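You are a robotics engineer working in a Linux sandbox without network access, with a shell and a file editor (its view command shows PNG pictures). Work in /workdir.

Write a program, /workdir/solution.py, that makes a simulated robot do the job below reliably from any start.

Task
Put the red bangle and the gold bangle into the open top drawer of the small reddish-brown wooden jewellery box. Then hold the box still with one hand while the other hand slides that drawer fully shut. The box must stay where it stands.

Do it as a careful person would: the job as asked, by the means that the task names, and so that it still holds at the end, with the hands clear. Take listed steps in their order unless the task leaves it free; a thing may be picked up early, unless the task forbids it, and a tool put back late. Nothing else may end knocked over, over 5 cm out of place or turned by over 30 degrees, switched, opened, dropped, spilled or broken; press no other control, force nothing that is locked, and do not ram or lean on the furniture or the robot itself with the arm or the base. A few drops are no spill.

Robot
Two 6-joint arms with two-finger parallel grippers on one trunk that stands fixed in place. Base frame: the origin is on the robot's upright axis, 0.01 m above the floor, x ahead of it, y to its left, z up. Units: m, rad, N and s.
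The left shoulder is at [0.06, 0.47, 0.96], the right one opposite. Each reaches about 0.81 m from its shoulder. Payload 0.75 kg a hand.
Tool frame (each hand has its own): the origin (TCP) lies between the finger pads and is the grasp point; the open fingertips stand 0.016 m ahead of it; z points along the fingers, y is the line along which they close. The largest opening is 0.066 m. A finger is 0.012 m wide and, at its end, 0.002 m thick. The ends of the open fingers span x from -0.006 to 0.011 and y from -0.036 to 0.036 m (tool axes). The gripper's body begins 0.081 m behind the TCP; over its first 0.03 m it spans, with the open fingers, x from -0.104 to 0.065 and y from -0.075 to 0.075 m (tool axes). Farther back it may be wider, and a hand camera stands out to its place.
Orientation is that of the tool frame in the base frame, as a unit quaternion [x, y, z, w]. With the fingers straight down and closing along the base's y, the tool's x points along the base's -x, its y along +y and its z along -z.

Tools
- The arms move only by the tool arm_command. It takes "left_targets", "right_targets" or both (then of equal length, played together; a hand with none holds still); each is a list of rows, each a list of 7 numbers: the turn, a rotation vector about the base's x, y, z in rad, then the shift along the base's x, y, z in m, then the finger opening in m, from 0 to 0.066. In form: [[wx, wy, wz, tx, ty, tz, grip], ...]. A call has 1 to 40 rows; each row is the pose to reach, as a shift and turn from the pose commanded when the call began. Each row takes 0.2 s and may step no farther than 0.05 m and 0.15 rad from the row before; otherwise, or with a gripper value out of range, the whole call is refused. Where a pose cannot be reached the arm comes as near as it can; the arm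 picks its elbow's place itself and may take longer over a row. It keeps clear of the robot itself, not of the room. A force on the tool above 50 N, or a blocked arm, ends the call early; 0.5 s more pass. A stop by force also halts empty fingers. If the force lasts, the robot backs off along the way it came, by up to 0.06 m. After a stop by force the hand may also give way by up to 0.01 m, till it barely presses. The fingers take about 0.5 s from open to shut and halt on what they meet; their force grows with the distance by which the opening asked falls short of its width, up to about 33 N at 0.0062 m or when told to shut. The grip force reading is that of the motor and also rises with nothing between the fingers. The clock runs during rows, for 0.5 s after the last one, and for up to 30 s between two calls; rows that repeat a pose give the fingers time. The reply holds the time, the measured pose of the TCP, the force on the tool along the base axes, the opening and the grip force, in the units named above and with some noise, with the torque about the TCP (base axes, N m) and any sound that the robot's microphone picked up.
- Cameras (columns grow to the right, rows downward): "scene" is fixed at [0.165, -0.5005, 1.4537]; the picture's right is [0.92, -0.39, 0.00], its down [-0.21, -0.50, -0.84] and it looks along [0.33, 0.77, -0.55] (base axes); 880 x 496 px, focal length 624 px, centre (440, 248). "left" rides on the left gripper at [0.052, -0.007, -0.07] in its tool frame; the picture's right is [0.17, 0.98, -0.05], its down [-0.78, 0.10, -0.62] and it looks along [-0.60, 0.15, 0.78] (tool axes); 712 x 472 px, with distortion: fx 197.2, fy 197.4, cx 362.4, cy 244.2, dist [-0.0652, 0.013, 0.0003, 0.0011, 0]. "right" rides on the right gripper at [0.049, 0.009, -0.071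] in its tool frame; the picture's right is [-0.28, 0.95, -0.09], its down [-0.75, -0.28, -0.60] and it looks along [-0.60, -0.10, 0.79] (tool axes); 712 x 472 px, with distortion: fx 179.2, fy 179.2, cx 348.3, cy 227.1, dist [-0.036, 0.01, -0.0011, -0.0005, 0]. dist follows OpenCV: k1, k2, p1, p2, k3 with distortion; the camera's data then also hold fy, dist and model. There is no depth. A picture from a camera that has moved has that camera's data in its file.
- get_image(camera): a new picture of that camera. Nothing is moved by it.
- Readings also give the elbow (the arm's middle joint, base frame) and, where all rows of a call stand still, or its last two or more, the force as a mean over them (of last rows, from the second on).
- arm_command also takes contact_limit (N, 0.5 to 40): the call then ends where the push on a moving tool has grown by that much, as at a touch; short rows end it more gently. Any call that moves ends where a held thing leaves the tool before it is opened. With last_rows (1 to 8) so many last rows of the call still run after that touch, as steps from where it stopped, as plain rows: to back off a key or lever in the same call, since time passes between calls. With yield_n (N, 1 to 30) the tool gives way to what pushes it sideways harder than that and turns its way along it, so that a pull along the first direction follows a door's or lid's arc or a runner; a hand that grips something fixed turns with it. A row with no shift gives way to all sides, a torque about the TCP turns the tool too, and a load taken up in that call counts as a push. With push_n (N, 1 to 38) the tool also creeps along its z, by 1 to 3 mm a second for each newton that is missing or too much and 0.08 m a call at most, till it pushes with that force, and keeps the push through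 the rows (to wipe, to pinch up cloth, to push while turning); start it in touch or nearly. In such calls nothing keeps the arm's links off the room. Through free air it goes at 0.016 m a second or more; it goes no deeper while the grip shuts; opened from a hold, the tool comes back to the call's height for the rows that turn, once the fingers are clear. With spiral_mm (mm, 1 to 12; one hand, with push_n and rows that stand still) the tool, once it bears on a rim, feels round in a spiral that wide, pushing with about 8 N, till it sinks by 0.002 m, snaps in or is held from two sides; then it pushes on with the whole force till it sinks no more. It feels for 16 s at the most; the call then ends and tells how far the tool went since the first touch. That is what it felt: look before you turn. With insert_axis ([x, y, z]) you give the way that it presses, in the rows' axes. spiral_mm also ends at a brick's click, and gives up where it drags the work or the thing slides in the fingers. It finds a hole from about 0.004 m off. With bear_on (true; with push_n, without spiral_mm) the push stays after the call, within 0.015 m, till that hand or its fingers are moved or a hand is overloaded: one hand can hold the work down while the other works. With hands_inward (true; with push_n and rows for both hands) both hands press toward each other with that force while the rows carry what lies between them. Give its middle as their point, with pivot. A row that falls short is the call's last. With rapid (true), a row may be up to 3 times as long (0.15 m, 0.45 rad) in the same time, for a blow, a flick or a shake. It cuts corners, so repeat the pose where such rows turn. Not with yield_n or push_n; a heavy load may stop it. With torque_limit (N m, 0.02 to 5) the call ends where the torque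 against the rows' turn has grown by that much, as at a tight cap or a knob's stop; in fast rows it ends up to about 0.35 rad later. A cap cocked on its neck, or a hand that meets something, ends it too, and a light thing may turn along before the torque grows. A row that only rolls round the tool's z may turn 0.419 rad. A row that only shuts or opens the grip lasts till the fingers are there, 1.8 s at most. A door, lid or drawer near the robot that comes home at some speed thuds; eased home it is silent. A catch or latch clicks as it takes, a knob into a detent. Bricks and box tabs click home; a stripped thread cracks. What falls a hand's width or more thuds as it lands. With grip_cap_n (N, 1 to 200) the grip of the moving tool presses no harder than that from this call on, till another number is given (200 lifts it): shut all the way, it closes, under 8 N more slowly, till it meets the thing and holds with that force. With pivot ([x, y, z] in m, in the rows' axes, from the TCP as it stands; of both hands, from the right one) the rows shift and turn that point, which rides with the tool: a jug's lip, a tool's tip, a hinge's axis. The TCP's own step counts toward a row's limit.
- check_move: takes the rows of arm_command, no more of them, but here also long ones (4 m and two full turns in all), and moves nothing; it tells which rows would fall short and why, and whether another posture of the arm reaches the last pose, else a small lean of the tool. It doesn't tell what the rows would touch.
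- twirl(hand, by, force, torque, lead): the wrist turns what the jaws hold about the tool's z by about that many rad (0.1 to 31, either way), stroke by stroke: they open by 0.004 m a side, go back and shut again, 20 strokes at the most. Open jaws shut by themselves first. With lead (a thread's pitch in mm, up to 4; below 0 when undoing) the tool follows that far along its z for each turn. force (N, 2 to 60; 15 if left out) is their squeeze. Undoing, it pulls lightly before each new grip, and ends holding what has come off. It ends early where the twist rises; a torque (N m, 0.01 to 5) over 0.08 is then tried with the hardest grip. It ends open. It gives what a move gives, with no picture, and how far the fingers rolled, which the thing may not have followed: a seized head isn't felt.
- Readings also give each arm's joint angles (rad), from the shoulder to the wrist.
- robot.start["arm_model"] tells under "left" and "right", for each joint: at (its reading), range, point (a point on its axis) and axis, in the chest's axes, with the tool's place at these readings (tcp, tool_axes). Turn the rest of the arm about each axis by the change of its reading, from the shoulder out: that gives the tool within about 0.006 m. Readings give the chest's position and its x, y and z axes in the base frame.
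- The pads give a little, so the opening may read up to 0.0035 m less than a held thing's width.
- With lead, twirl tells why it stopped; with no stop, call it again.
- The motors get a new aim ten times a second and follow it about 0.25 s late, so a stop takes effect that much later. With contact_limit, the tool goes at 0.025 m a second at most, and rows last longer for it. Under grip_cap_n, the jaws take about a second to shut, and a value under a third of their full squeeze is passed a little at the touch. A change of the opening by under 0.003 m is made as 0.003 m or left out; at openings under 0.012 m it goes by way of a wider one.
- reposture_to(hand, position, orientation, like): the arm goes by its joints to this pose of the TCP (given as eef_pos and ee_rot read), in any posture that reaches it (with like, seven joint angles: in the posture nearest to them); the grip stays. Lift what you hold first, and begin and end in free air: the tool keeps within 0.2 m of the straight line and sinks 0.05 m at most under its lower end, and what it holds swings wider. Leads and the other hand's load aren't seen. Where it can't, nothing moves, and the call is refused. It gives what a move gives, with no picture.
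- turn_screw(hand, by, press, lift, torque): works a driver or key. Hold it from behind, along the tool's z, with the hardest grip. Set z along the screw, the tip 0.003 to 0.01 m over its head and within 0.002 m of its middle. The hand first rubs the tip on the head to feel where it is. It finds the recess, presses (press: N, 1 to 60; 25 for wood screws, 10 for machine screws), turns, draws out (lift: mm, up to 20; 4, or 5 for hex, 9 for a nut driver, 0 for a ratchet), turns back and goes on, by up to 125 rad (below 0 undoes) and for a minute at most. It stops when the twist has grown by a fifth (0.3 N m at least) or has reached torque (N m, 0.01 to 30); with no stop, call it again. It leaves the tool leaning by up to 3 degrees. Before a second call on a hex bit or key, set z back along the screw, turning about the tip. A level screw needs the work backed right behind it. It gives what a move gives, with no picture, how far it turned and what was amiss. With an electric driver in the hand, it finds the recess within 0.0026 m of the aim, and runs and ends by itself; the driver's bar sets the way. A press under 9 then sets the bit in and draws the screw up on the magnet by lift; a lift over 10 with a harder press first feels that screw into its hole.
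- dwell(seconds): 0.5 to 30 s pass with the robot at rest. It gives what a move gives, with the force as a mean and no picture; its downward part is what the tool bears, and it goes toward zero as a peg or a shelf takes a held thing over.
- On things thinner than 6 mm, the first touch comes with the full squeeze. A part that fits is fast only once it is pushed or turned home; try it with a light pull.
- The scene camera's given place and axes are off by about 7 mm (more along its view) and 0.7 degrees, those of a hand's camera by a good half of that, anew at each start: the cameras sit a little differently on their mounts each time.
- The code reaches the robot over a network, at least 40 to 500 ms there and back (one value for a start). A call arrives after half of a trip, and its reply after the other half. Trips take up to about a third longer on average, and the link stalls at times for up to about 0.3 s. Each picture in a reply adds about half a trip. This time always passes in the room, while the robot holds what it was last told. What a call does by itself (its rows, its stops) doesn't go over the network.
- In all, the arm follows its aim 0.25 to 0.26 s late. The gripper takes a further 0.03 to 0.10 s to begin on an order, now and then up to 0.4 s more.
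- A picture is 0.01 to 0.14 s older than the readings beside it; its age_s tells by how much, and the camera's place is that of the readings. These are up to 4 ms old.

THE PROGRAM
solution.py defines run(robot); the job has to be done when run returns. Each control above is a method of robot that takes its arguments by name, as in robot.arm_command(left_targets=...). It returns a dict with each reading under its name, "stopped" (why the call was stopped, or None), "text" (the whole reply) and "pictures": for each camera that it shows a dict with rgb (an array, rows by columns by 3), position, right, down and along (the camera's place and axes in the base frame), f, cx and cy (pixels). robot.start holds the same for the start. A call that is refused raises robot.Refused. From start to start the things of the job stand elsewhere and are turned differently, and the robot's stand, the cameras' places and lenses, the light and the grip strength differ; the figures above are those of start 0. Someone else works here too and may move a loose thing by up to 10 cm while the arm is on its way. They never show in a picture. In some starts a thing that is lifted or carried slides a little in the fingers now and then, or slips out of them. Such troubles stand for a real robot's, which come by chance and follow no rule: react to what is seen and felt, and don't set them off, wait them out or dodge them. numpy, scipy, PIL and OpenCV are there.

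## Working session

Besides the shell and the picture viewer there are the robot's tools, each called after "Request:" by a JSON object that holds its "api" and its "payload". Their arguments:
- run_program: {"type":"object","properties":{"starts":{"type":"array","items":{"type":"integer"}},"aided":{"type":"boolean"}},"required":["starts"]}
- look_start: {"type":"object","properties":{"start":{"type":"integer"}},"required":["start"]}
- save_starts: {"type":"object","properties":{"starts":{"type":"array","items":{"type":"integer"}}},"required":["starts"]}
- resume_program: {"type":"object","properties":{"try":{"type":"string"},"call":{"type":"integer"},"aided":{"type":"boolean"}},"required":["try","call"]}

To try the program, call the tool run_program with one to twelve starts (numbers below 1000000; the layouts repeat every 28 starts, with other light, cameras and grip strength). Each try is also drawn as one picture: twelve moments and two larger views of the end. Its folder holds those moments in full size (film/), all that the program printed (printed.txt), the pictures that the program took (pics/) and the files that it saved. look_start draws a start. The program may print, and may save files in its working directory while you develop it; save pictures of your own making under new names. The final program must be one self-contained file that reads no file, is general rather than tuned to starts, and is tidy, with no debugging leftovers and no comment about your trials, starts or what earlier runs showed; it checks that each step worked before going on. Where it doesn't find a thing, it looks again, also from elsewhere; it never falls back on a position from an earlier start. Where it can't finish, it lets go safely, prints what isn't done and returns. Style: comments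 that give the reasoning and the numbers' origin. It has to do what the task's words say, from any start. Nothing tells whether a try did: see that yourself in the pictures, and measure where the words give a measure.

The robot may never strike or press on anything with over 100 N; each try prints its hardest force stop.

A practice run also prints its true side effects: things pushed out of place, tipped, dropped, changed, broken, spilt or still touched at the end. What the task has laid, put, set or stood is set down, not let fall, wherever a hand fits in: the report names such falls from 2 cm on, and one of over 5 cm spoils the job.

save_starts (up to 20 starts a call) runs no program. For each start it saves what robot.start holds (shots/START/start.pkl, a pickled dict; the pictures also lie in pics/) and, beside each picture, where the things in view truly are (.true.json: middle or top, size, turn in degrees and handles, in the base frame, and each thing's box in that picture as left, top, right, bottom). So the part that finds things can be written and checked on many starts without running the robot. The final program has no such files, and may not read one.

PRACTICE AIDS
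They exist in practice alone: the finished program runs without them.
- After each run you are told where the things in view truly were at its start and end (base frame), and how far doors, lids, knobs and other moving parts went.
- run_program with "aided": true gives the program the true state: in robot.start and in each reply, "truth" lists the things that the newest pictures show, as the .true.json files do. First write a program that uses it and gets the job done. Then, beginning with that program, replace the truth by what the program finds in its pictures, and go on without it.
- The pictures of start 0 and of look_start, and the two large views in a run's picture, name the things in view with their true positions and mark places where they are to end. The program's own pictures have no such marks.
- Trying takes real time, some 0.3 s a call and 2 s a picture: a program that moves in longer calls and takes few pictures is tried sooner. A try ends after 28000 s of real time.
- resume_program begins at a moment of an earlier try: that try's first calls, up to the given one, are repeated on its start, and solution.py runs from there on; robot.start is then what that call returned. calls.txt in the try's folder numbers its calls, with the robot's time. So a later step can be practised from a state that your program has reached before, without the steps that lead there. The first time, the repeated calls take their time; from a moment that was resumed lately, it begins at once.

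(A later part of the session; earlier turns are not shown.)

```bash
cd /workdir && cat parts/p5_arm.py parts/p6_world.py
```

```text
# ---------------------------------------------------------------- the arms

# Joints, from the shoulder out: heading, lean of the upper arm, bend of the elbow, roll of the
# forearm, pitch of the wrist, twist of the hand. Each trails its command by its play and droops
# by its sag. Both were fitted to commands and readings: rad, and rad per metre of reach.
PLAY = np.array([(0.004, 0.006, 0.006, 0.004, 0.005, 0.004), (0, 0.03, 0, 0, 0, 0)])
SAG = np.array([(0, -0.002, 0.004, 0, 0, 0), (0, 0.058, 0.01, 0, 0, 0)])
# Plans keep this far from the joints' stops, so that corrections and the above have room.
RESERVE = np.array([0.1, 0.05, 0.14, 0.15, 0.06, 0.12])


class Arm:
    """One arm: its geometry, where it truly is, and moves that allow for its softness."""

    def __init__(self, robot, readings, hand):
        self.robot, self.readings, self.hand = robot, readings, hand
        model = readings["arm_model"][hand]
        points = np.array([model["point"][i] for i in (1, 3, 5)] + [model["tcp"]])
        links = np.diff(points, axis=0)
        self.shoulder = points[0] + readings["chest position"]
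        self.lengths = norm(links)
        # The left arm mirrors the right. The upper arm has a kink, so a reading of zero at the
        # elbow is not a straight arm. The third reading belongs to no joint.
        mirror = np.sign(model["axis"][0][2])
        kink = model["at"][3] - np.arccos(unit(links[0]) @ unit(links[1]))
        self.signs = np.array([mirror, 1, 1, mirror, 1, mirror])
        self.zero = np.array([0, kink, -kink, 0, 0, 0])
        self.stops = np.delete(model["range"], 2, 0).T + self.zero + [[0.02], [-0.02]]
        # One posture only: elbow up, wrist bent down, neither of them quite straight.
        self.stops[0, [2, 4]] = 0.14, 0.15
        self.joint_error, self.tool_error = np.zeros(6), np.zeros(6)
        self.command, self.command_known = self.joints, False
        self.side, self.bias = np.zeros(6), np.zeros(6)
        self.grip = WIDE_OPEN
        position, axes = self.forward(self.joints)[:2]
        self.camera = Camera(readings["pictures"][hand])
        self.eye, self.eye_axes = (self.camera.position - position) @ axes, axes.T @ self.camera.axes
        # At home the hand hangs over the edge of the robot's own stand, as high as it starts.
        self.home = self.solve(self.shoulder + (0.22, 0, 0.2), about("y", np.pi))

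    @property
    def joints(self):
        return np.delete(self.readings[self.hand + "_joint angles"], 2) * self.signs + self.zero

    @property
    def opening(self):
        return self.readings[self.hand + "_opening"]

    def forward(self, joints):
        """The tool's position and axes, the elbow and the wrist, as the robot reckons them."""
        heading, lean, bend, roll, pitch, twist = np.moveaxis(joints, -1, 0)
        upper = about("z", heading) @ about("y", lean)
        fore = upper @ about("y", bend)
        axes = fore @ about("z", roll) @ about("y", pitch) @ about("z", twist)
        elbow = self.shoulder + self.lengths[0] * upper[..., 2]
        wrist = elbow + self.lengths[1] * fore[..., 2]
        return wrist + self.lengths[2] * axes[..., 2], axes, elbow, wrist

    def pose(self, joints=None):
        """Where the tool truly is, by the errors that pictures and touches have shown."""
        joints = self.joints if joints is None else joints
        position, axes = self.forward(joints + self.joint_error)[:2]
        return position + axes @ self.tool_error[3:], axes @ turn(self.tool_error[:3])

    def solve(self, position, axes):
        """The joints for a true pose. Out of reach, the elbow comes out straight."""
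        axes = axes @ turn(-self.tool_error[:3])
        wrist = position - axes @ (self.tool_error[3:] + self.lengths[2] * UP) - self.shoulder
        x, y, z = np.moveaxis(wrist, -1, 0)
        upper, fore = self.lengths[:2]
        bend = np.arccos(np.clip((norm(wrist) ** 2 - upper ** 2 - fore ** 2) / (2 * upper * fore),
                                 -1, 1))
        heading = np.arctan2(y, x)
        lean = (np.arctan2(np.hypot(x, y), z)
                - np.arctan2(fore * np.sin(bend), upper + fore * np.cos(bend)))
        rest = about("y", -lean - bend) @ about("z", -heading) @ axes
        return np.stack([heading, lean, bend, np.arctan2(rest[..., 1, 2], rest[..., 0, 2]),
                         np.arccos(np.clip(rest[..., 2, 2], -1, 1)),
                         np.arctan2(rest[..., 2, 1], -rest[..., 2, 0])], -1) - self.joint_error

    def heading_to(self, points):
        return np.arctan2(points[..., 1] - self.shoulder[1], points[..., 0] - self.shoulder[0])

    def parts(self):
        """The convex parts of the hand and then of the two links, where they are now."""
        position, axes, elbow, wrist = self.forward(self.joints)
        corners = 0.035 * combinations((-1, 1), (-1, 1), (-1, 1)).T
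        return ([placed(position, axes, part) for part in hand_outline(self.opening, self.eye)]
                + [np.vstack([end + corners, elbow + corners]) for end in (self.shoulder, wrist)])

    def send(self, rows, **options):
        reply = self.robot.arm_command(**{self.hand + "_targets": np.asarray(rows).tolist()},
                                       **options)
        self.readings.update(reply)
        trouble = reply["stopped"] or next((key for key in reply if "out of reach" in key), None)
        if trouble:
            self.command, self.command_known = self.joints + self.lead(self.joints), False
            raise Failed(f"the {self.hand} arm stopped: {trouble}")

    def set_grip(self, opening, **options):
        self.grip = opening
        self.send([[0, 0, 0, 0, 0, 0, opening]], **options)

    def regain_command(self):
        """Rows count from the commanded pose, which no reading tells. At the start and after a
        stop it is set anew, in free air, by the one call that takes an absolute pose."""
        if self.command_known:
            return
        position, axes = self.forward(self.joints)[:2]
        command = self.joints
        try:
            self.readings.update(self.robot.reposture_to(
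                hand=self.hand, position=position.tolist(),
                orientation=Rotation.from_matrix(axes).as_quat().tolist(),
                like=self.readings[self.hand + "_joint angles"]))
        except self.robot.Refused:
            return  # the estimate is a centimetre off at most, and `follow` learns that
        self.command, self.command_known = command, True

    def lead(self, joints):
        """How far the command must lie from the joints for them to come to rest there."""
        reach = self.lengths[:2] @ np.sin([joints[1], joints[1] + joints[2]])
        return (1, abs(reach)) @ PLAY * self.side - (1, reach) @ SAG + self.bias

    def follow(self, path, step, touching=False):
        """Runs through closely spaced joint poses, `step` metres a row."""
        commands = [self.command]
        for joints, change in zip(path, np.diff(path, axis=0, prepend=path[:1])):
            # A joint that turns back has its play taken up within its first 0.006 rad.
            self.side = np.clip(self.side + change / 0.003, -1, 1)
            commands.append(np.clip(joints + self.lead(joints), *self.stops))
        position, axes = self.forward(np.array(commands))[:2]
        turning = norm(turn_of(axes[1:] @ np.swapaxes(axes[:-1], 1, 2)))
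        rows = np.maximum(norm(np.diff(position, axis=0)) / step, turning / 0.12) + 1e-9
        rows = np.r_[0, np.cumsum(rows)]
        even = np.linspace(0, rows[-1], 2 + int(rows[-1]))[1:]
        commands = np.stack([np.interp(even, rows, joint) for joint in np.transpose(commands)], 1)
        # 24 rows of 0.12 rad stay under the half turn at which a rotation vector flips.
        for part in np.array_split(commands, 1 + (len(commands) - 1) // 24):
            start, start_axes = self.forward(self.command)[:2]
            position, axes = self.forward(part)[:2]
            self.send(np.c_[turn_of(axes @ start_axes.T), position - start,
                            np.full(len(part), self.grip)])
            self.command = part[-1]
        if not touching:
            lag = self.command - self.lead(self.joints) - self.joints
            if norm(self.pose(self.joints + lag)[0] - self.pose()[0]) > 0.03:
                raise Failed(f"something holds the {self.hand} arm back")
            self.bias = np.clip(self.bias + 0.6 * lag, -0.03, 0.03)

    def line(self, start, position, axes):
        """Joint poses along the straight line from the joints `start` to a pose."""
        here, here_axes = self.pose(start)
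        twist = turn_of(axes @ here_axes.T)
        share = np.linspace(0, 1, 3 + int(norm(position - here) / 0.001 + norm(twist) / 0.005))
        return self.solve(here + np.outer(share, position - here),
                          turn(np.outer(share, twist)) @ here_axes)

    def glide(self, position, axes, step=0.012, within=0.003):
        """Goes straight to a pose through free air, and corrects what is left over."""
        for _ in range(3):
            self.follow(self.line(self.joints, position, axes), step)
            if norm(self.pose()[0] - position) < within:
                break

    def shift(self, way, step=0.012):
        position, axes = self.pose()
        self.glide(position + way, axes, step, within=0.008)

    def creep(self, way, depths):
        """Commands the hand to these depths along `way`, one by one. After each it yields how far
        the hand has truly gone, how long it has been stuck (m), and the force read against it."""
        start, axes = self.pose()
        aim, went, stuck = self.joints, 0.0, 0.0
        for depth, step in zip(depths, np.diff(depths, prepend=0)):
            path = self.line(aim, start + way * depth, axes)
            self.follow(path, 0.006, touching=True)
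            aim, gain = path[-1], (self.pose()[0] - start) @ way - went
            went += gain
            stuck = max(stuck + 0.75 * step - gain, 0)  # in free air this drains away again
            yield went, stuck, -way @ self.readings[self.hand + "_wrist_force"]

    def touch_down(self, gap, beyond, firmness=0.003, force=-np.inf):
        """Sinks until the hand rests on what is expected `gap` below, and reads at least `force`.
        Returns how far it sank, or None if it met nothing."""
        for went, stuck, push in self.creep(-UP, np.arange(0.003, gap + beyond + 0.04, 0.003)):
            # Friction too stalls the arm for a moment, so a stop that comes early has to last
            # longer. Each millimetre of it presses with about 1 N.
            if stuck > firmness + 0.004 * (went < gap - 0.006) and (push > force or stuck > 0.022):
                return went
            if went > gap + beyond:
                break
        return None


# ---------------------------------------------------------------- what is known

# The filter's state, in rows of six: the box's pose, the scene camera's error, and for each
# hand the error of its joints, of its tool, of its camera's mount, and a passing error that
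# belongs to the present posture. The spreads are the task's figures for these errors.
BOX, SCENE = 0, 1
JOINTS, TOOL, MOUNT, PASSING = range(4)
HAND_ROW = {"left": 2, "right": 6}
SPREADS = np.array([(0.02, 0.02, 0.008, 0.1, 0.04, 0.004),
                    (0.007, 0.007, 0.007, 0.004, 0.004, 0.008)]
                   + [(0.005, 0.006, 0.006, 0.01, 0.01, 0.01),
                      (0.04, 0.04, 0.04, 0.003, 0.003, 0.003),
                      (0.005, 0.005, 0.005, 0.002, 0.002, 0.002),
                      (0.012, 0.012, 0.012, 0.002, 0.002, 0.002)] * 2)
# A ground plan of all that the arms can reach, in cells of a centimetre.
CELL, PLAN_CORNER, PLAN_SHAPE = 0.01, np.array([-0.4, -1.2]), (150, 240)
CELLS = np.moveaxis(np.indices(PLAN_SHAPE), 0, -1) * CELL + PLAN_CORNER
COLOURS = ("red", "gold")


def grid(xs, ys, z, pitch):
    x, y = np.meshgrid(np.arange(*xs, pitch), np.arange(*ys, pitch))
    return np.stack([x.ravel(), y.ravel(), np.full(x.size, z)], 1)


def outside_hull(points):
    """For each cell, how far it lies outside the points' convex hull in the ground plan."""
    corners = ((points[:, :2] - PLAN_CORNER) / CELL).round().astype(np.int32)
    outside = np.ones(PLAN_SHAPE, np.uint8)
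    cv2.fillConvexPoly(outside, cv2.convexHull(corners[:, ::-1].copy()), 0)
    return CELL * ndimage.distance_transform_edt(outside)


class World:
    """The box, the bangles, the bare table and the hands' errors, kept up from each picture."""

    def __init__(self, robot):
        self.robot = robot
        readings = dict(robot.start)
        self.arms = {hand: Arm(robot, readings, hand) for hand in HANDS}
        self.state, self.cov = np.zeros(SPREADS.shape), np.diag(SPREADS.ravel() ** 2)
        self.measured_at = {hand: arm.joints for hand, arm in self.arms.items()}
        self.box = None
        self.bangles = {}
        self.bare = np.zeros(PLAN_SHAPE, bool)

    def other(self, arm):
        return next(other for other in self.arms.values() if other is not arm)

    # The filter

    def loosen(self, row, spreads, keep=1.0):
        """Lets one row of the state change; `keep` is how much of its old value lasts."""
        part = slice(6 * row, 6 * row + 6)
        self.state[row] *= keep
        self.cov[part] *= keep
        self.cov[:, part] *= keep
        self.cov[part, part] += np.diag(np.square(spreads))

    def mapping(self, name, mount=True):
        """The matrix that gives the box's pose and this camera's (or tool's) error from the state."""
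        matrix = np.zeros((12,) + SPREADS.shape)
        matrix[:6, BOX] = np.eye(6)
        if name == "scene":
            matrix[6:, SCENE] = np.eye(6)
            return matrix.reshape(12, -1)
        arm, row = self.arms[name], HAND_ROW[name]
        keep = np.exp(-norm(arm.joints - self.measured_at[name]))
        self.loosen(row + PASSING, SPREADS[row + PASSING] * np.sqrt(1 - keep ** 2), keep)
        self.measured_at[name] = arm.joints
        position, axes = arm.forward(arm.joints)[:2]
        moved, moved_axes = arm.forward(arm.joints + 1e-4 * np.eye(6))[:2]
        matrix[6:, row + JOINTS] = np.c_[turn_of(axes.T @ moved_axes), (moved - position) @ axes].T / 1e-4
        matrix[6:, row + TOOL] = matrix[6:, row + PASSING] = np.eye(6)
        matrix[6:, row + MOUNT] = mount * np.eye(6)
        return matrix.reshape(12, -1)

    def absorb(self, matrix, fitted, information):
        """Takes in a measurement: what matrix @ state came out as, and how much it told."""
        before = matrix @ self.cov @ matrix.T
        after = np.linalg.inv(np.linalg.inv(before) + information)
        gain = self.cov @ matrix.T @ np.linalg.inv(before)
        self.state += (gain @ (fitted - matrix @ self.state.ravel())).reshape(-1, 6)
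        self.cov -= gain @ (before - after) @ gain.T
        self.box = Box(self.state[BOX])
        for hand, row in HAND_ROW.items():
            self.arms[hand].joint_error = self.state[row + JOINTS].copy()
            self.arms[hand].tool_error = self.state[row + TOOL] + self.state[row + PASSING]

    def touched(self, arm, point, height):
        """This point of the hand rests on the level surface at this height of the box."""
        position, axes = arm.pose()
        way = np.r_[0, 0, -1, 0, -height, 0, np.cross(point - position, UP) @ axes, UP @ axes]
        matrix = (way @ self.mapping(arm.hand, mount=False))[None]
        gap = point[2] - self.box.world(height * UP)[2]
        spread, noise = (matrix @ self.cov @ matrix.T).item(), 0.0015 ** 2
        self.absorb(matrix, matrix @ self.state.ravel() - gap * spread / (spread + noise), 1 / noise)

    # Pictures

    def picture(self, name):
        picture = self.robot.get_image(camera=name)["pictures"][name]
        if name == "scene":
            view = View(name, picture)
            view.mask_out([part for arm in self.arms.values() for part in arm.parts()])
        else:
            arm = self.arms[name]
            view = View(name, picture, *arm.forward(arm.joints)[:2])
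            view.mask_out(arm.parts()[:5] + self.other(arm).parts())
        view.robot_mask = cv2.dilate(view.robot_mask, np.ones((11, 11), np.uint8))
        return view

    def measure_box(self, view):
        """Fits the box to a picture and, if it does fit, learns from that."""
        matrix = self.mapping(view.name)
        fitted, information, share, count = fit_box(view, matrix @ self.state.ravel(),
                                                    matrix @ self.cov @ matrix.T)
        # True fits have over 0.4 of the outline on edges; a short outline fits anywhere.
        view.shows_box = share > 0.3 + 6 / (count + 1)
        if view.shows_box:
            self.absorb(matrix, fitted, information)
        view.error = (matrix @ self.state.ravel())[6:]

    def search_box(self, view):
        """Looks for the box anywhere in a picture. Returns whether it is there."""
        matrix = self.mapping(view.name)
        error = (matrix @ self.state.ravel())[6:]
        view.error = error
        box_cov = np.diag(SPREADS[BOX] ** 2)
        grows = np.eye(6)
        grows[2, 4] = DRESSER_HEIGHT
        box_cov = grows @ box_cov @ grows.T
        cov = np.zeros((12, 12))
        cov[:6, :6], cov[6:, 6:] = box_cov, (matrix @ self.cov @ matrix.T)[6:, 6:]
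        fits = [fit_box(view, np.r_[guess, error], cov) for guess in box_guesses(view)]
        fitted, _, share, count = max(fits, key=lambda fit: fit[2] * np.sqrt(fit[3]))
        if share < 0.45 or count < 60:
            return False
        self.loosen(BOX, np.zeros(6), keep=0)
        self.state[BOX], self.cov[:6, :6] = fitted[:6], box_cov
        self.box = Box(self.state[BOX])
        return True

    def sees(self, view, points):
        """Pixels of the points, and whether each is in plain sight."""
        pixels, seen = view.project(points)
        seen &= view.unmasked(pixels)
        seen[seen] = ~self.box.hides(view.eye, points[seen])
        return pixels, seen

    def note_bare_table(self, view):
        """Marks the cells that have the colour of the table round the box: nothing stands there."""
        points = np.c_[CELLS.reshape(-1, 2), np.full(self.bare.size, self.box.table)]
        pixels, seen = self.sees(view, points)
        local = self.box.local(points)
        beside = seen & (norm(local) < 0.2) & (local[:, 1] < 0)
        if beside.sum() > 50:
            colours = view.sample(pixels.reshape(PLAN_SHAPE + (2,))).reshape(-1, 3)
            off = colours - np.median(colours[beside], 0)
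            alike = (np.abs(off[:, 0]) < 1.0) & (norm(off[:, 1:]) < 0.15)
            self.bare |= (seen & alike).reshape(PLAN_SHAPE)

    def table_places(self, pitch):
        """Places on the table where a bangle may lie: they start up to 0.32 m from the box's
        middle and may be moved by 0.1 m."""
        places = grid((-0.43, 0.43), (-0.36, 0.22), TUBE_RADIUS, pitch)
        beside = block_distance(places, (-HALF_W, -HALF_D, 0), (HALF_W, HALF_D, HEIGHT))
        return self.box.world(places[(beside > RING_RADIUS) & (norm(places) < 0.43)])

    def tray_places(self, pitch):
        across = TRAY_X - RING_RADIUS
        places = grid((-across, across), (TRAY_Y[0] + RING_RADIUS, TRAY_Y[1] - RING_RADIUS),
                      TRAY_Z[0] + TUBE_RADIUS, pitch)
        return self.box.world(places + self.box.pull)

    def in_tray(self, colour):
        if colour not in self.bangles:
            return False
        place = self.box.local(self.bangles[colour].centre) - self.box.pull
        return block_distance(place, *zip((-TRAY_X, TRAY_X), TRAY_Y, TRAY_Z)) < 0

    def note_bangles(self, view):
        """Notes the bangles in a picture, and forgets one that is no longer where it lay."""
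        view.bangles = {}
        found = (rings_among(view, self.box, self.table_places(0.003), 0.01)
                 + rings_among(view, self.box, self.tray_places(0.003), 0.08))
        for ring, score, redness in sorted(found, key=lambda each: -each[1]):
            colour = "red" if redness > 0.1 else "gold" if redness < -0.1 else None
            if colour and score > 0.62:  # other things score up to 0.6, bangles mostly over 0.8
                view.bangles.setdefault(colour, ring)
        for colour, ring in list(self.bangles.items()):
            plain = self.sees(view, ring.points(self.box.scale))[1].mean() > 0.8
            if plain and view.name != "scene" and not self.in_tray(colour):
                del self.bangles[colour]
        self.bangles.update(view.bangles)

    def study(self, view):
        self.measure_box(view)
        self.note_bare_table(view)
        self.note_bangles(view)
        return view

    def look(self, name):
        return self.study(self.picture(name))

    def unknown_ground(self):
        """Two maps of how far each cell lies inside ground that may be taken: by tall things,
        which stand behind the work, and by low ones, which may stand anywhere off the way to it."""
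        shoulders = [arm.shoulder for arm in self.arms.values()]
        things = [self.box.world(EDGE_POINTS + np.outer(EDGE_SLIDES, self.box.pull))]
        things += [ring.points(1.5 * self.box.scale) for ring in self.bangles.values()]
        homes = [shoulder + 0.33 * circle(12) for shoulder in shoulders]
        tall = np.maximum(outside_hull(np.vstack(homes + things)) - 0.04, 0)
        free = np.any([outside_hull(np.vstack(shoulders + [thing])) < 0.025 for thing in things], 0)
        # Specks of glare or grain are no things; round the rest goes a margin of two cells.
        taken = ndimage.binary_opening(~(free | self.bare), np.ones((2, 2)))
        taken = ndimage.distance_transform_edt(~taken) < 2.5
        return tall, CELL * ndimage.distance_transform_edt(taken)
```

```bash
cd /workdir && cat parts/p7_plan.py
```

```text
# ---------------------------------------------------------------- choosing poses

BARRED = 100.0        # the cost from which a pose is not taken
PINCH_OPEN = 0.036    # one finger inside the bangle and one outside, each 14 mm from the tube
RELEASE_OPEN = 0.017  # just enough to let go between the drawer's walls
HOVER = 0.05
STANDOFF = 0.012      # moves through free air end this far before a touch
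LINK_RADIUS = 0.033


def pointing(heading, tilt, twist=0.0):
    """Tool axes with the fingers tilted from straight down toward a heading, and twisted."""
    return about("z", heading) @ about("y", np.pi - tilt) @ about("z", twist)


def leading_point(axes, way):
    """The point of the fingertips that touches first along `way`, in the tool's frame."""
    slant = np.clip((axes[..., 0] @ way) / 0.3, -1, 1)
    return TIP + np.multiply.outer(slant, (TIP_HALF, 0, 0))


def touching_at(point, axes, way):
    """The tool's position when its fingertips, moving along `way`, touch at this point."""
    return point - turned(axes, leading_point(axes, way))


class Planner:
    """Costs of poses and ways for one arm, as things stand now."""

    def __init__(self, world, arm):
        self.world, self.arm, self.box = world, arm, world.box
        self.tall, self.low = world.unknown_ground()
        other = world.other(arm)
        self.other = self.body(other, other.joints[None], other.opening)[0][0]

    @staticmethod
    def body(arm, joints, opening):
        """Points of the hand and the links at these joints, their radii, and how far each is
        from the fingertips."""
        hand = np.vstack(hand_outline(opening, arm.eye))
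        elbow, wrist = arm.forward(joints)[2:]
        links = np.r_[np.linspace(elbow, wrist, 8), np.linspace(elbow, arm.shoulder, 8)[1:5]]
        points = np.concatenate([placed(*arm.pose(joints), hand), links.swapaxes(0, 1)], 1)
        from_tips = block_distance(hand, TIP - (0, opening / 2, 0), TIP + (0, opening / 2, 0))
        return (points, np.r_[np.zeros(len(hand)), np.full(len(links), LINK_RADIUS)],
                np.r_[from_tips, np.ones(len(links))])

    def cost(self, joints, opening, held=None, touching=False, margin=0.0, box=None):
        """The cost of each pose: nearness to the joints' stops, to the box, the table and the
        other arm, and reaching over unknown ground."""
        arm, box = self.arm, box or self.box
        room = np.minimum(joints - arm.stops[0], arm.stops[1] - joints) - RESERVE
        # Near a straight elbow, friction reads as a force large enough to stop the arm.
        cost = (1 - np.minimum(room / (0.2, 0.15, 0.45, 0.3, 0.2, 0.15), 1)) ** 2 @ (1, 1, 2, 1, 1, 1)
        cost += BARRED * (room.min(1) < 0)
        reached = cost < BARRED
        if not reached.any():
            return cost
        points, radius, from_tips = self.body(arm, joints[reached], opening)
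        # The hand's direction is less sure than its fingertips' place, so the room that a point
        # wants grows with its distance from them.
        flank = np.clip(0.2 * (from_tips - 0.015), 0, 0.028)
        wanted = flank if touching else np.minimum(0.006 + 0.15 * from_tips, 0.028) + margin
        if held:
            ring = placed(*arm.pose(joints[reached]), held.points(box.scale))
            points = np.concatenate([points, ring], 1)
            radius, flank, wanted = (np.pad(each, (0, ring.shape[1]), constant_values=value)
                                     for each, value in ((radius, TUBE_RADIUS * box.scale),
                                                         (flank, 0), (wanted, 0.005 + margin)))
        height = points[..., 2] - box.table - radius
        shares = [(box.distance(points) - radius)[:, wanted > 0.003] / wanted[wanted > 0.003],
                  height[:, flank + margin > 0.003] / (flank + margin)[flank + margin > 0.003],
                  self.gap(points[:, ::-3], self.other)[:, None] / 0.04]
        for share in shares:
            share = share.min(1)
            cost[reached] += (8 * np.maximum(1 - share, 0) ** 2 + 0.5 * ramp(share, 2, 1)
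                              + BARRED * (share < 0.2))
        cell = ((points[..., :2] - PLAN_CORNER) / CELL).round().astype(int)
        cell = tuple(np.moveaxis(np.clip(cell, 0, np.subtract(PLAN_SHAPE, 1)), -1, 0))
        unknown = self.tall[cell] + self.low[cell] * (height < HEIGHT * box.scale)
        cost[reached] += 40 * unknown.max(1)
        return cost

    @staticmethod
    def gap(bodies, other):
        """Each body's distance from another one, less a link's radius; 0.1 m at most."""
        gaps = np.full(bodies.shape[:2], 0.1 + LINK_RADIUS)
        near = block_distance(bodies, other.min(0), other.max(0)) < gaps
        gaps[near] = np.minimum(KDTree(other).query(bodies[near])[0], gaps[near])
        return gaps.min(1) - LINK_RADIUS

    def path_cost(self, positions, axes, opening, **how):
        """The highest cost along straight moves through these positions."""
        cost = np.zeros(len(axes))
        for position in positions:
            open_ = cost < BARRED
            if open_.any():
                joints = self.arm.solve(position[open_], axes[open_])
                cost[open_] = np.maximum(cost[open_], self.cost(joints, opening, **how))
        return cost

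    def vias(self, ends, held, count=200):
        """Free poses above the way between two ends: some straight above it, some drawn back."""
        arm, random = self.arm, np.random.default_rng(0)

        def between(one, two):
            return one + random.uniform(-0.2, 1.2, (count, 1)).clip(0, 1) * (two - one)

        position = between(*arm.pose(ends)[0]) + random.uniform(0, 0.2, (count, 1)) * UP
        heading = about("z", arm.heading_to(position))
        outward = turn(heading[..., 1] * random.uniform(-0.5, 0.1, (count, 1)))
        above = arm.solve(position, outward @ arm.pose(between(*ends))[1])
        drawn_back = np.c_[between(*ends)[:, :3], between(*ends)[:, 3:]]
        raised, folded = random.uniform(0, 0.7, (2, count))
        drawn_back[:, [1, 2, 4]] += np.c_[-raised - folded / 2, folded,
                                          (raised - folded / 2) * random.random(count)]
        return np.vstack([
            poses[np.argsort(self.cost(poses, arm.grip, held, margin=0.02) // 3, kind="stable")[:30]]
            for poses in (above, drawn_back)])

    def route(self, goal, held=None):
        """Closely spaced joint poses along the cheapest way from here to the goal, through any
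        of the vias. A leg is only checked once a cheapest way uses it."""
        arm = self.arm
        ends = np.array([arm.joints, goal])
        beeline = np.linspace(*arm.pose(ends)[0][:, :2], 30)
        vias = self.vias(ends, held)
        nodes = np.vstack([ends, arm.home, vias])
        lever = np.array([0.65, 0.65, 0.4, 0.2, 0.2, 0.1])  # about so many metres per radian
        length = norm((nodes[:, None] - nodes) * lever) + 1e-6
        weight, checked = length + 0.05, set()
        while True:
            before = csgraph.dijkstra(weight, indices=0, return_predecessors=True)[1]
            legs = [(before[1], 1)]
            while legs[0][0] != 0:
                legs.insert(0, (before[legs[0][0]], legs[0][0]))
            if checked.issuperset(legs):
                break
            for one, two in set(legs) - checked:
                poses = np.linspace(nodes[one], nodes[two], 3 + int(length[one, two] / 0.02))
                cost = self.cost(poses, arm.grip, held, margin=0.015)
                # The two ends may be close to things; they are chosen so.
                from_ends = norm((poses[:, None] - ends) * lever).min(1)
                cost = np.where(from_ends < 0.03, cost % BARRED, cost)
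                if held:  # should it slip, it is to land on the dresser and not on the floor
                    stray = norm(arm.pose(poses)[0][:, None, :2] - beeline).min(1)
                    cost += np.clip(150 * (stray - 0.015), 0, 20)
                weight[one, two] += 0.5 * cost.mean() * length[one, two] + BARRED * (cost.max() >= BARRED)
                weight[two, one] = weight[one, two]
                checked |= {(one, two), (two, one)}
        if sum(weight[leg] for leg in legs) >= BARRED:
            raise Failed(f"the {arm.hand} arm has no free way")
        return np.vstack([np.linspace(nodes[one], nodes[two], 2 + int(length[one, two] / 0.002))
                          for one, two in legs])

    def viewpoint(self, targets, seed):
        """Joints from which the hand's camera sees the most of these points, and of the box."""
        arm, box, random = self.arm, self.box, np.random.default_rng(seed)
        targets = random.permutation(targets)[:60]
        edges = box.world(EDGE_POINTS + np.outer(EDGE_SLIDES, box.pull))[::12]
        position = random.choice(targets, 3000) + random.uniform(-0.2, 0.2, (3000, 3))
        position += random.uniform(0, 0.4, (3000, 1)) * (arm.shoulder - position)
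        position[:, 2] = box.table + random.uniform(0.15, 0.35, 3000)
        axes = pointing(arm.heading_to(position) + random.normal(0, 0.4, 3000),
                        random.uniform(-0.3, 0.9, 3000), random.normal(0, 0.9, 3000))
        joints = arm.solve(position, axes)
        eyes = position + axes @ arm.eye
        points = np.vstack([targets, edges])
        local = (points - eyes[:, None]) @ axes @ arm.eye_axes
        # The fingers fill the picture below its middle, far things come out small, and what is
        # planned at the picture's border may fall outside it.
        pixels, inside = arm.camera.lens(local)
        border = np.minimum(pixels, arm.camera.size - pixels).min(-1)
        worth = inside * (local[..., 1] < 0) * ramp(norm(local), 0.7, 0.2) * ramp(border, 0, 50)
        worth *= np.r_[np.full(len(targets), 10 / len(targets)), np.full(len(edges), 8 / len(edges))]
        reached = ((joints > arm.stops[0] + RESERVE) & (joints < arm.stops[1] - RESERVE)).all(1)
        score = -0.3 * norm(joints - arm.joints) - BARRED * ~reached
        best = np.argsort(-worth.sum(1) - score)[:300]
        score = score[best] - self.cost(joints[best], arm.grip, margin=0.04)
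        score += [worth[i] @ ~box.hides(eyes[i], points) for i in best]
        if score.max() < -BARRED / 2:
            raise Failed(f"the {arm.hand} hand has no place to look from")
        return joints[best[score.argmax()]]

    def grasps(self, ring):
        """Ways to pinch a bangle's tube, one for each way of holding it: cost, the tool's
        position and axes, and the bangle in the tool's frame. The fingers close along a spoke
        and tilt along the tube, so both reach the table."""
        tube, found = TUBE_RADIUS * self.box.scale, []
        for tilt, side in itertools.product(np.radians((-42, -32, -16, 0, 16, 27, 37, 45)), (-1, 1)):
            axes = pointing(np.radians(np.arange(0, 360, 10)), tilt)
            pinch = ring.centre + side * RING_RADIUS * self.box.scale * axes[..., 1]
            position = touching_at(pinch - tube * UP, axes, -UP)
            cost = self.path_cost([position, position + HOVER * UP], axes, PINCH_OPEN) + 1.5 * tilt ** 2
            # The hand cannot twist through its stop, so keep the best on either side of it.
            twist = self.arm.solve(position, axes)[:, 5]
            for i in {np.argmin(cost + BARRED * (sign * twist < 0)) for sign in (-1, 1)}:
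                if cost[i] < BARRED:
                    found.append((cost[i], position[i], axes[i],
                                  Ring((ring.centre - position[i]) @ axes[i], axes[i].T)))
        return found

    def set_down(self, held, slots, start):
        """The best way, from the joints `start`, to lay the held bangle at one of the slots (x in
        the drawer, and a cost of its own): cost, four positions from above the drawer down to
        its floor, and the tool's axes.

        The bangle comes in over the middle of the opening and moves back as it sinks, so that
        it lands behind the finger rings. It may be tipped a little for more reach.
        """
        arm, box = self.arm, self.box
        slot, behind, tip, spin = combinations(
            range(len(slots)), (0.005, -0.002), np.radians((0, 8, 16, 24)),
            np.radians(np.arange(0, 360, 10)))
        x, cost = np.array(slots)[slot.astype(int)].T
        middle = (TRAY_Y[0] - box.travel - HALF_D) / 2
        back = TRINKETS_Y - box.travel + RING_RADIUS + TUBE_RADIUS + behind
        floor = TRAY_Z[0] + TUBE_RADIUS + RING_RADIUS * np.sin(tip)
        centres = [box.world(np.stack(np.broadcast_arrays(x, y, z), 1)) for y, z in (
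            (middle - 0.003, floor + 0.06), (middle + 0.003, TRAY_Z[1]),
            (back, floor + 0.010), (back, floor))]
        axes = about("z", arm.heading_to(centres[-1])) @ about("y", -tip) @ about("z", spin) @ held.axes.T
        positions = [centre - axes @ held.centre for centre in centres]
        cost += self.path_cost(positions[2::-1], axes, RELEASE_OPEN, held=held)
        cost += 25 * tip ** 2 + 1.5 * (behind < 0) + 0.5 * norm(arm.solve(positions[0], axes) - start)
        i = cost.argmin()
        return cost[i], [position[i] for position in positions], axes[i]

    def presses(self, points, way, stages, tilts):
        """Poses in which the shut fingertips press along `way` at one of the box's points, the
        cheapest first: costs, points, axes and bodies. `stages` lists the tool's shifts during
        the press, each with the box as it is then."""
        point, aside, tilt, twist = combinations(
            range(len(points)), np.radians((-50, -25, 0, 25, 50)), np.radians(tilts),
            np.radians((-135, -90, -45, 0, 45, 90, 135)))
        points = np.array(points)[point.astype(int)]
        axes = pointing(self.arm.heading_to(self.box.world(points)) + aside, tilt, twist)
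        position = touching_at(self.box.world(points), axes, way)
        cost = np.max([self.cost(self.arm.solve(position + shift, axes), 0, touching=True, box=box)
                       for shift, box in stages], 0)
        # Best is a press roughly along the fingers, near the box's middle, with the wrist not wrung.
        cost += (3 * ramp(axes[..., 2] @ way, 0.8, 0) + 10 * np.abs(points[:, 0])
                 + 0.3 * norm(self.arm.solve(position, axes)[:, [3, 5]]))
        best = np.argsort(cost)[:min(120, np.sum(cost < BARRED))]
        if len(best) == 0:
            return []
        bodies = np.concatenate([self.body(self.arm, self.arm.solve(position[best] + shift, axes[best]),
                                           0)[0][:, ::-3] for shift, _ in stages], 1)
        return list(zip(cost[best], points[best], axes[best], bodies))

    def holds(self):
        """Presses on the box's top."""
        points = combinations((-0.08, -0.055, -0.025, 0, 0.025, 0.055, 0.08), (-0.055, -0.035), [HEIGHT])
        return self.presses(points.T, -UP, [(0 * UP, self.box), (0.03 * UP, self.box)],
                            (0, 15, 30, 42, 52, 60))

    def pushes(self):
        """Presses on the drawer's front beside its knob, from open to shut."""
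        box, way = self.box, self.box.axes[:, 1]
        points = combinations((-0.065, -0.045, -0.025, 0.025, 0.045, 0.065),
                              [FRONT_Y[0] - box.travel], [KNOB_Z])
        shut = Box(np.r_[box.origin, box.yaw, box.scale, 0])
        return self.presses(points.T, way, [(box.travel * box.scale * way, shut), (-0.03 * way, box)],
                            (35, 50, 65, 80))


def plan_closing(world):
    """The cheapest pair of a hold and a push whose hands keep apart, with either hand in either
    part. Returns arm, point of the box and tool axes for the hold and for the push."""
    best, least = None, BARRED
    for holder in world.arms.values():
        pusher = world.other(holder)
        pushes = Planner(world, pusher).pushes()
        for cost, point, axes, body in Planner(world, holder).holds() if pushes else []:
            if cost + pushes[0][0] >= least:
                break
            gap = Planner.gap(np.array([push[3] for push in pushes]), body)
            # A push in line with the hold cannot turn the box about it.
            total = (cost + np.array([push[0] + 20 * abs(push[1][0] - point[0]) for push in pushes])
                     + 8 * ramp(gap, 0.04, 0) ** 2 + BARRED * (gap < 0))
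            if total.min() < least:
                least = total.min()
                best = (holder, point, axes), (pusher, *pushes[total.argmin()][1:3])
    if best is None:
        raise Failed("the two hands cannot reach the box together")
    return best
```

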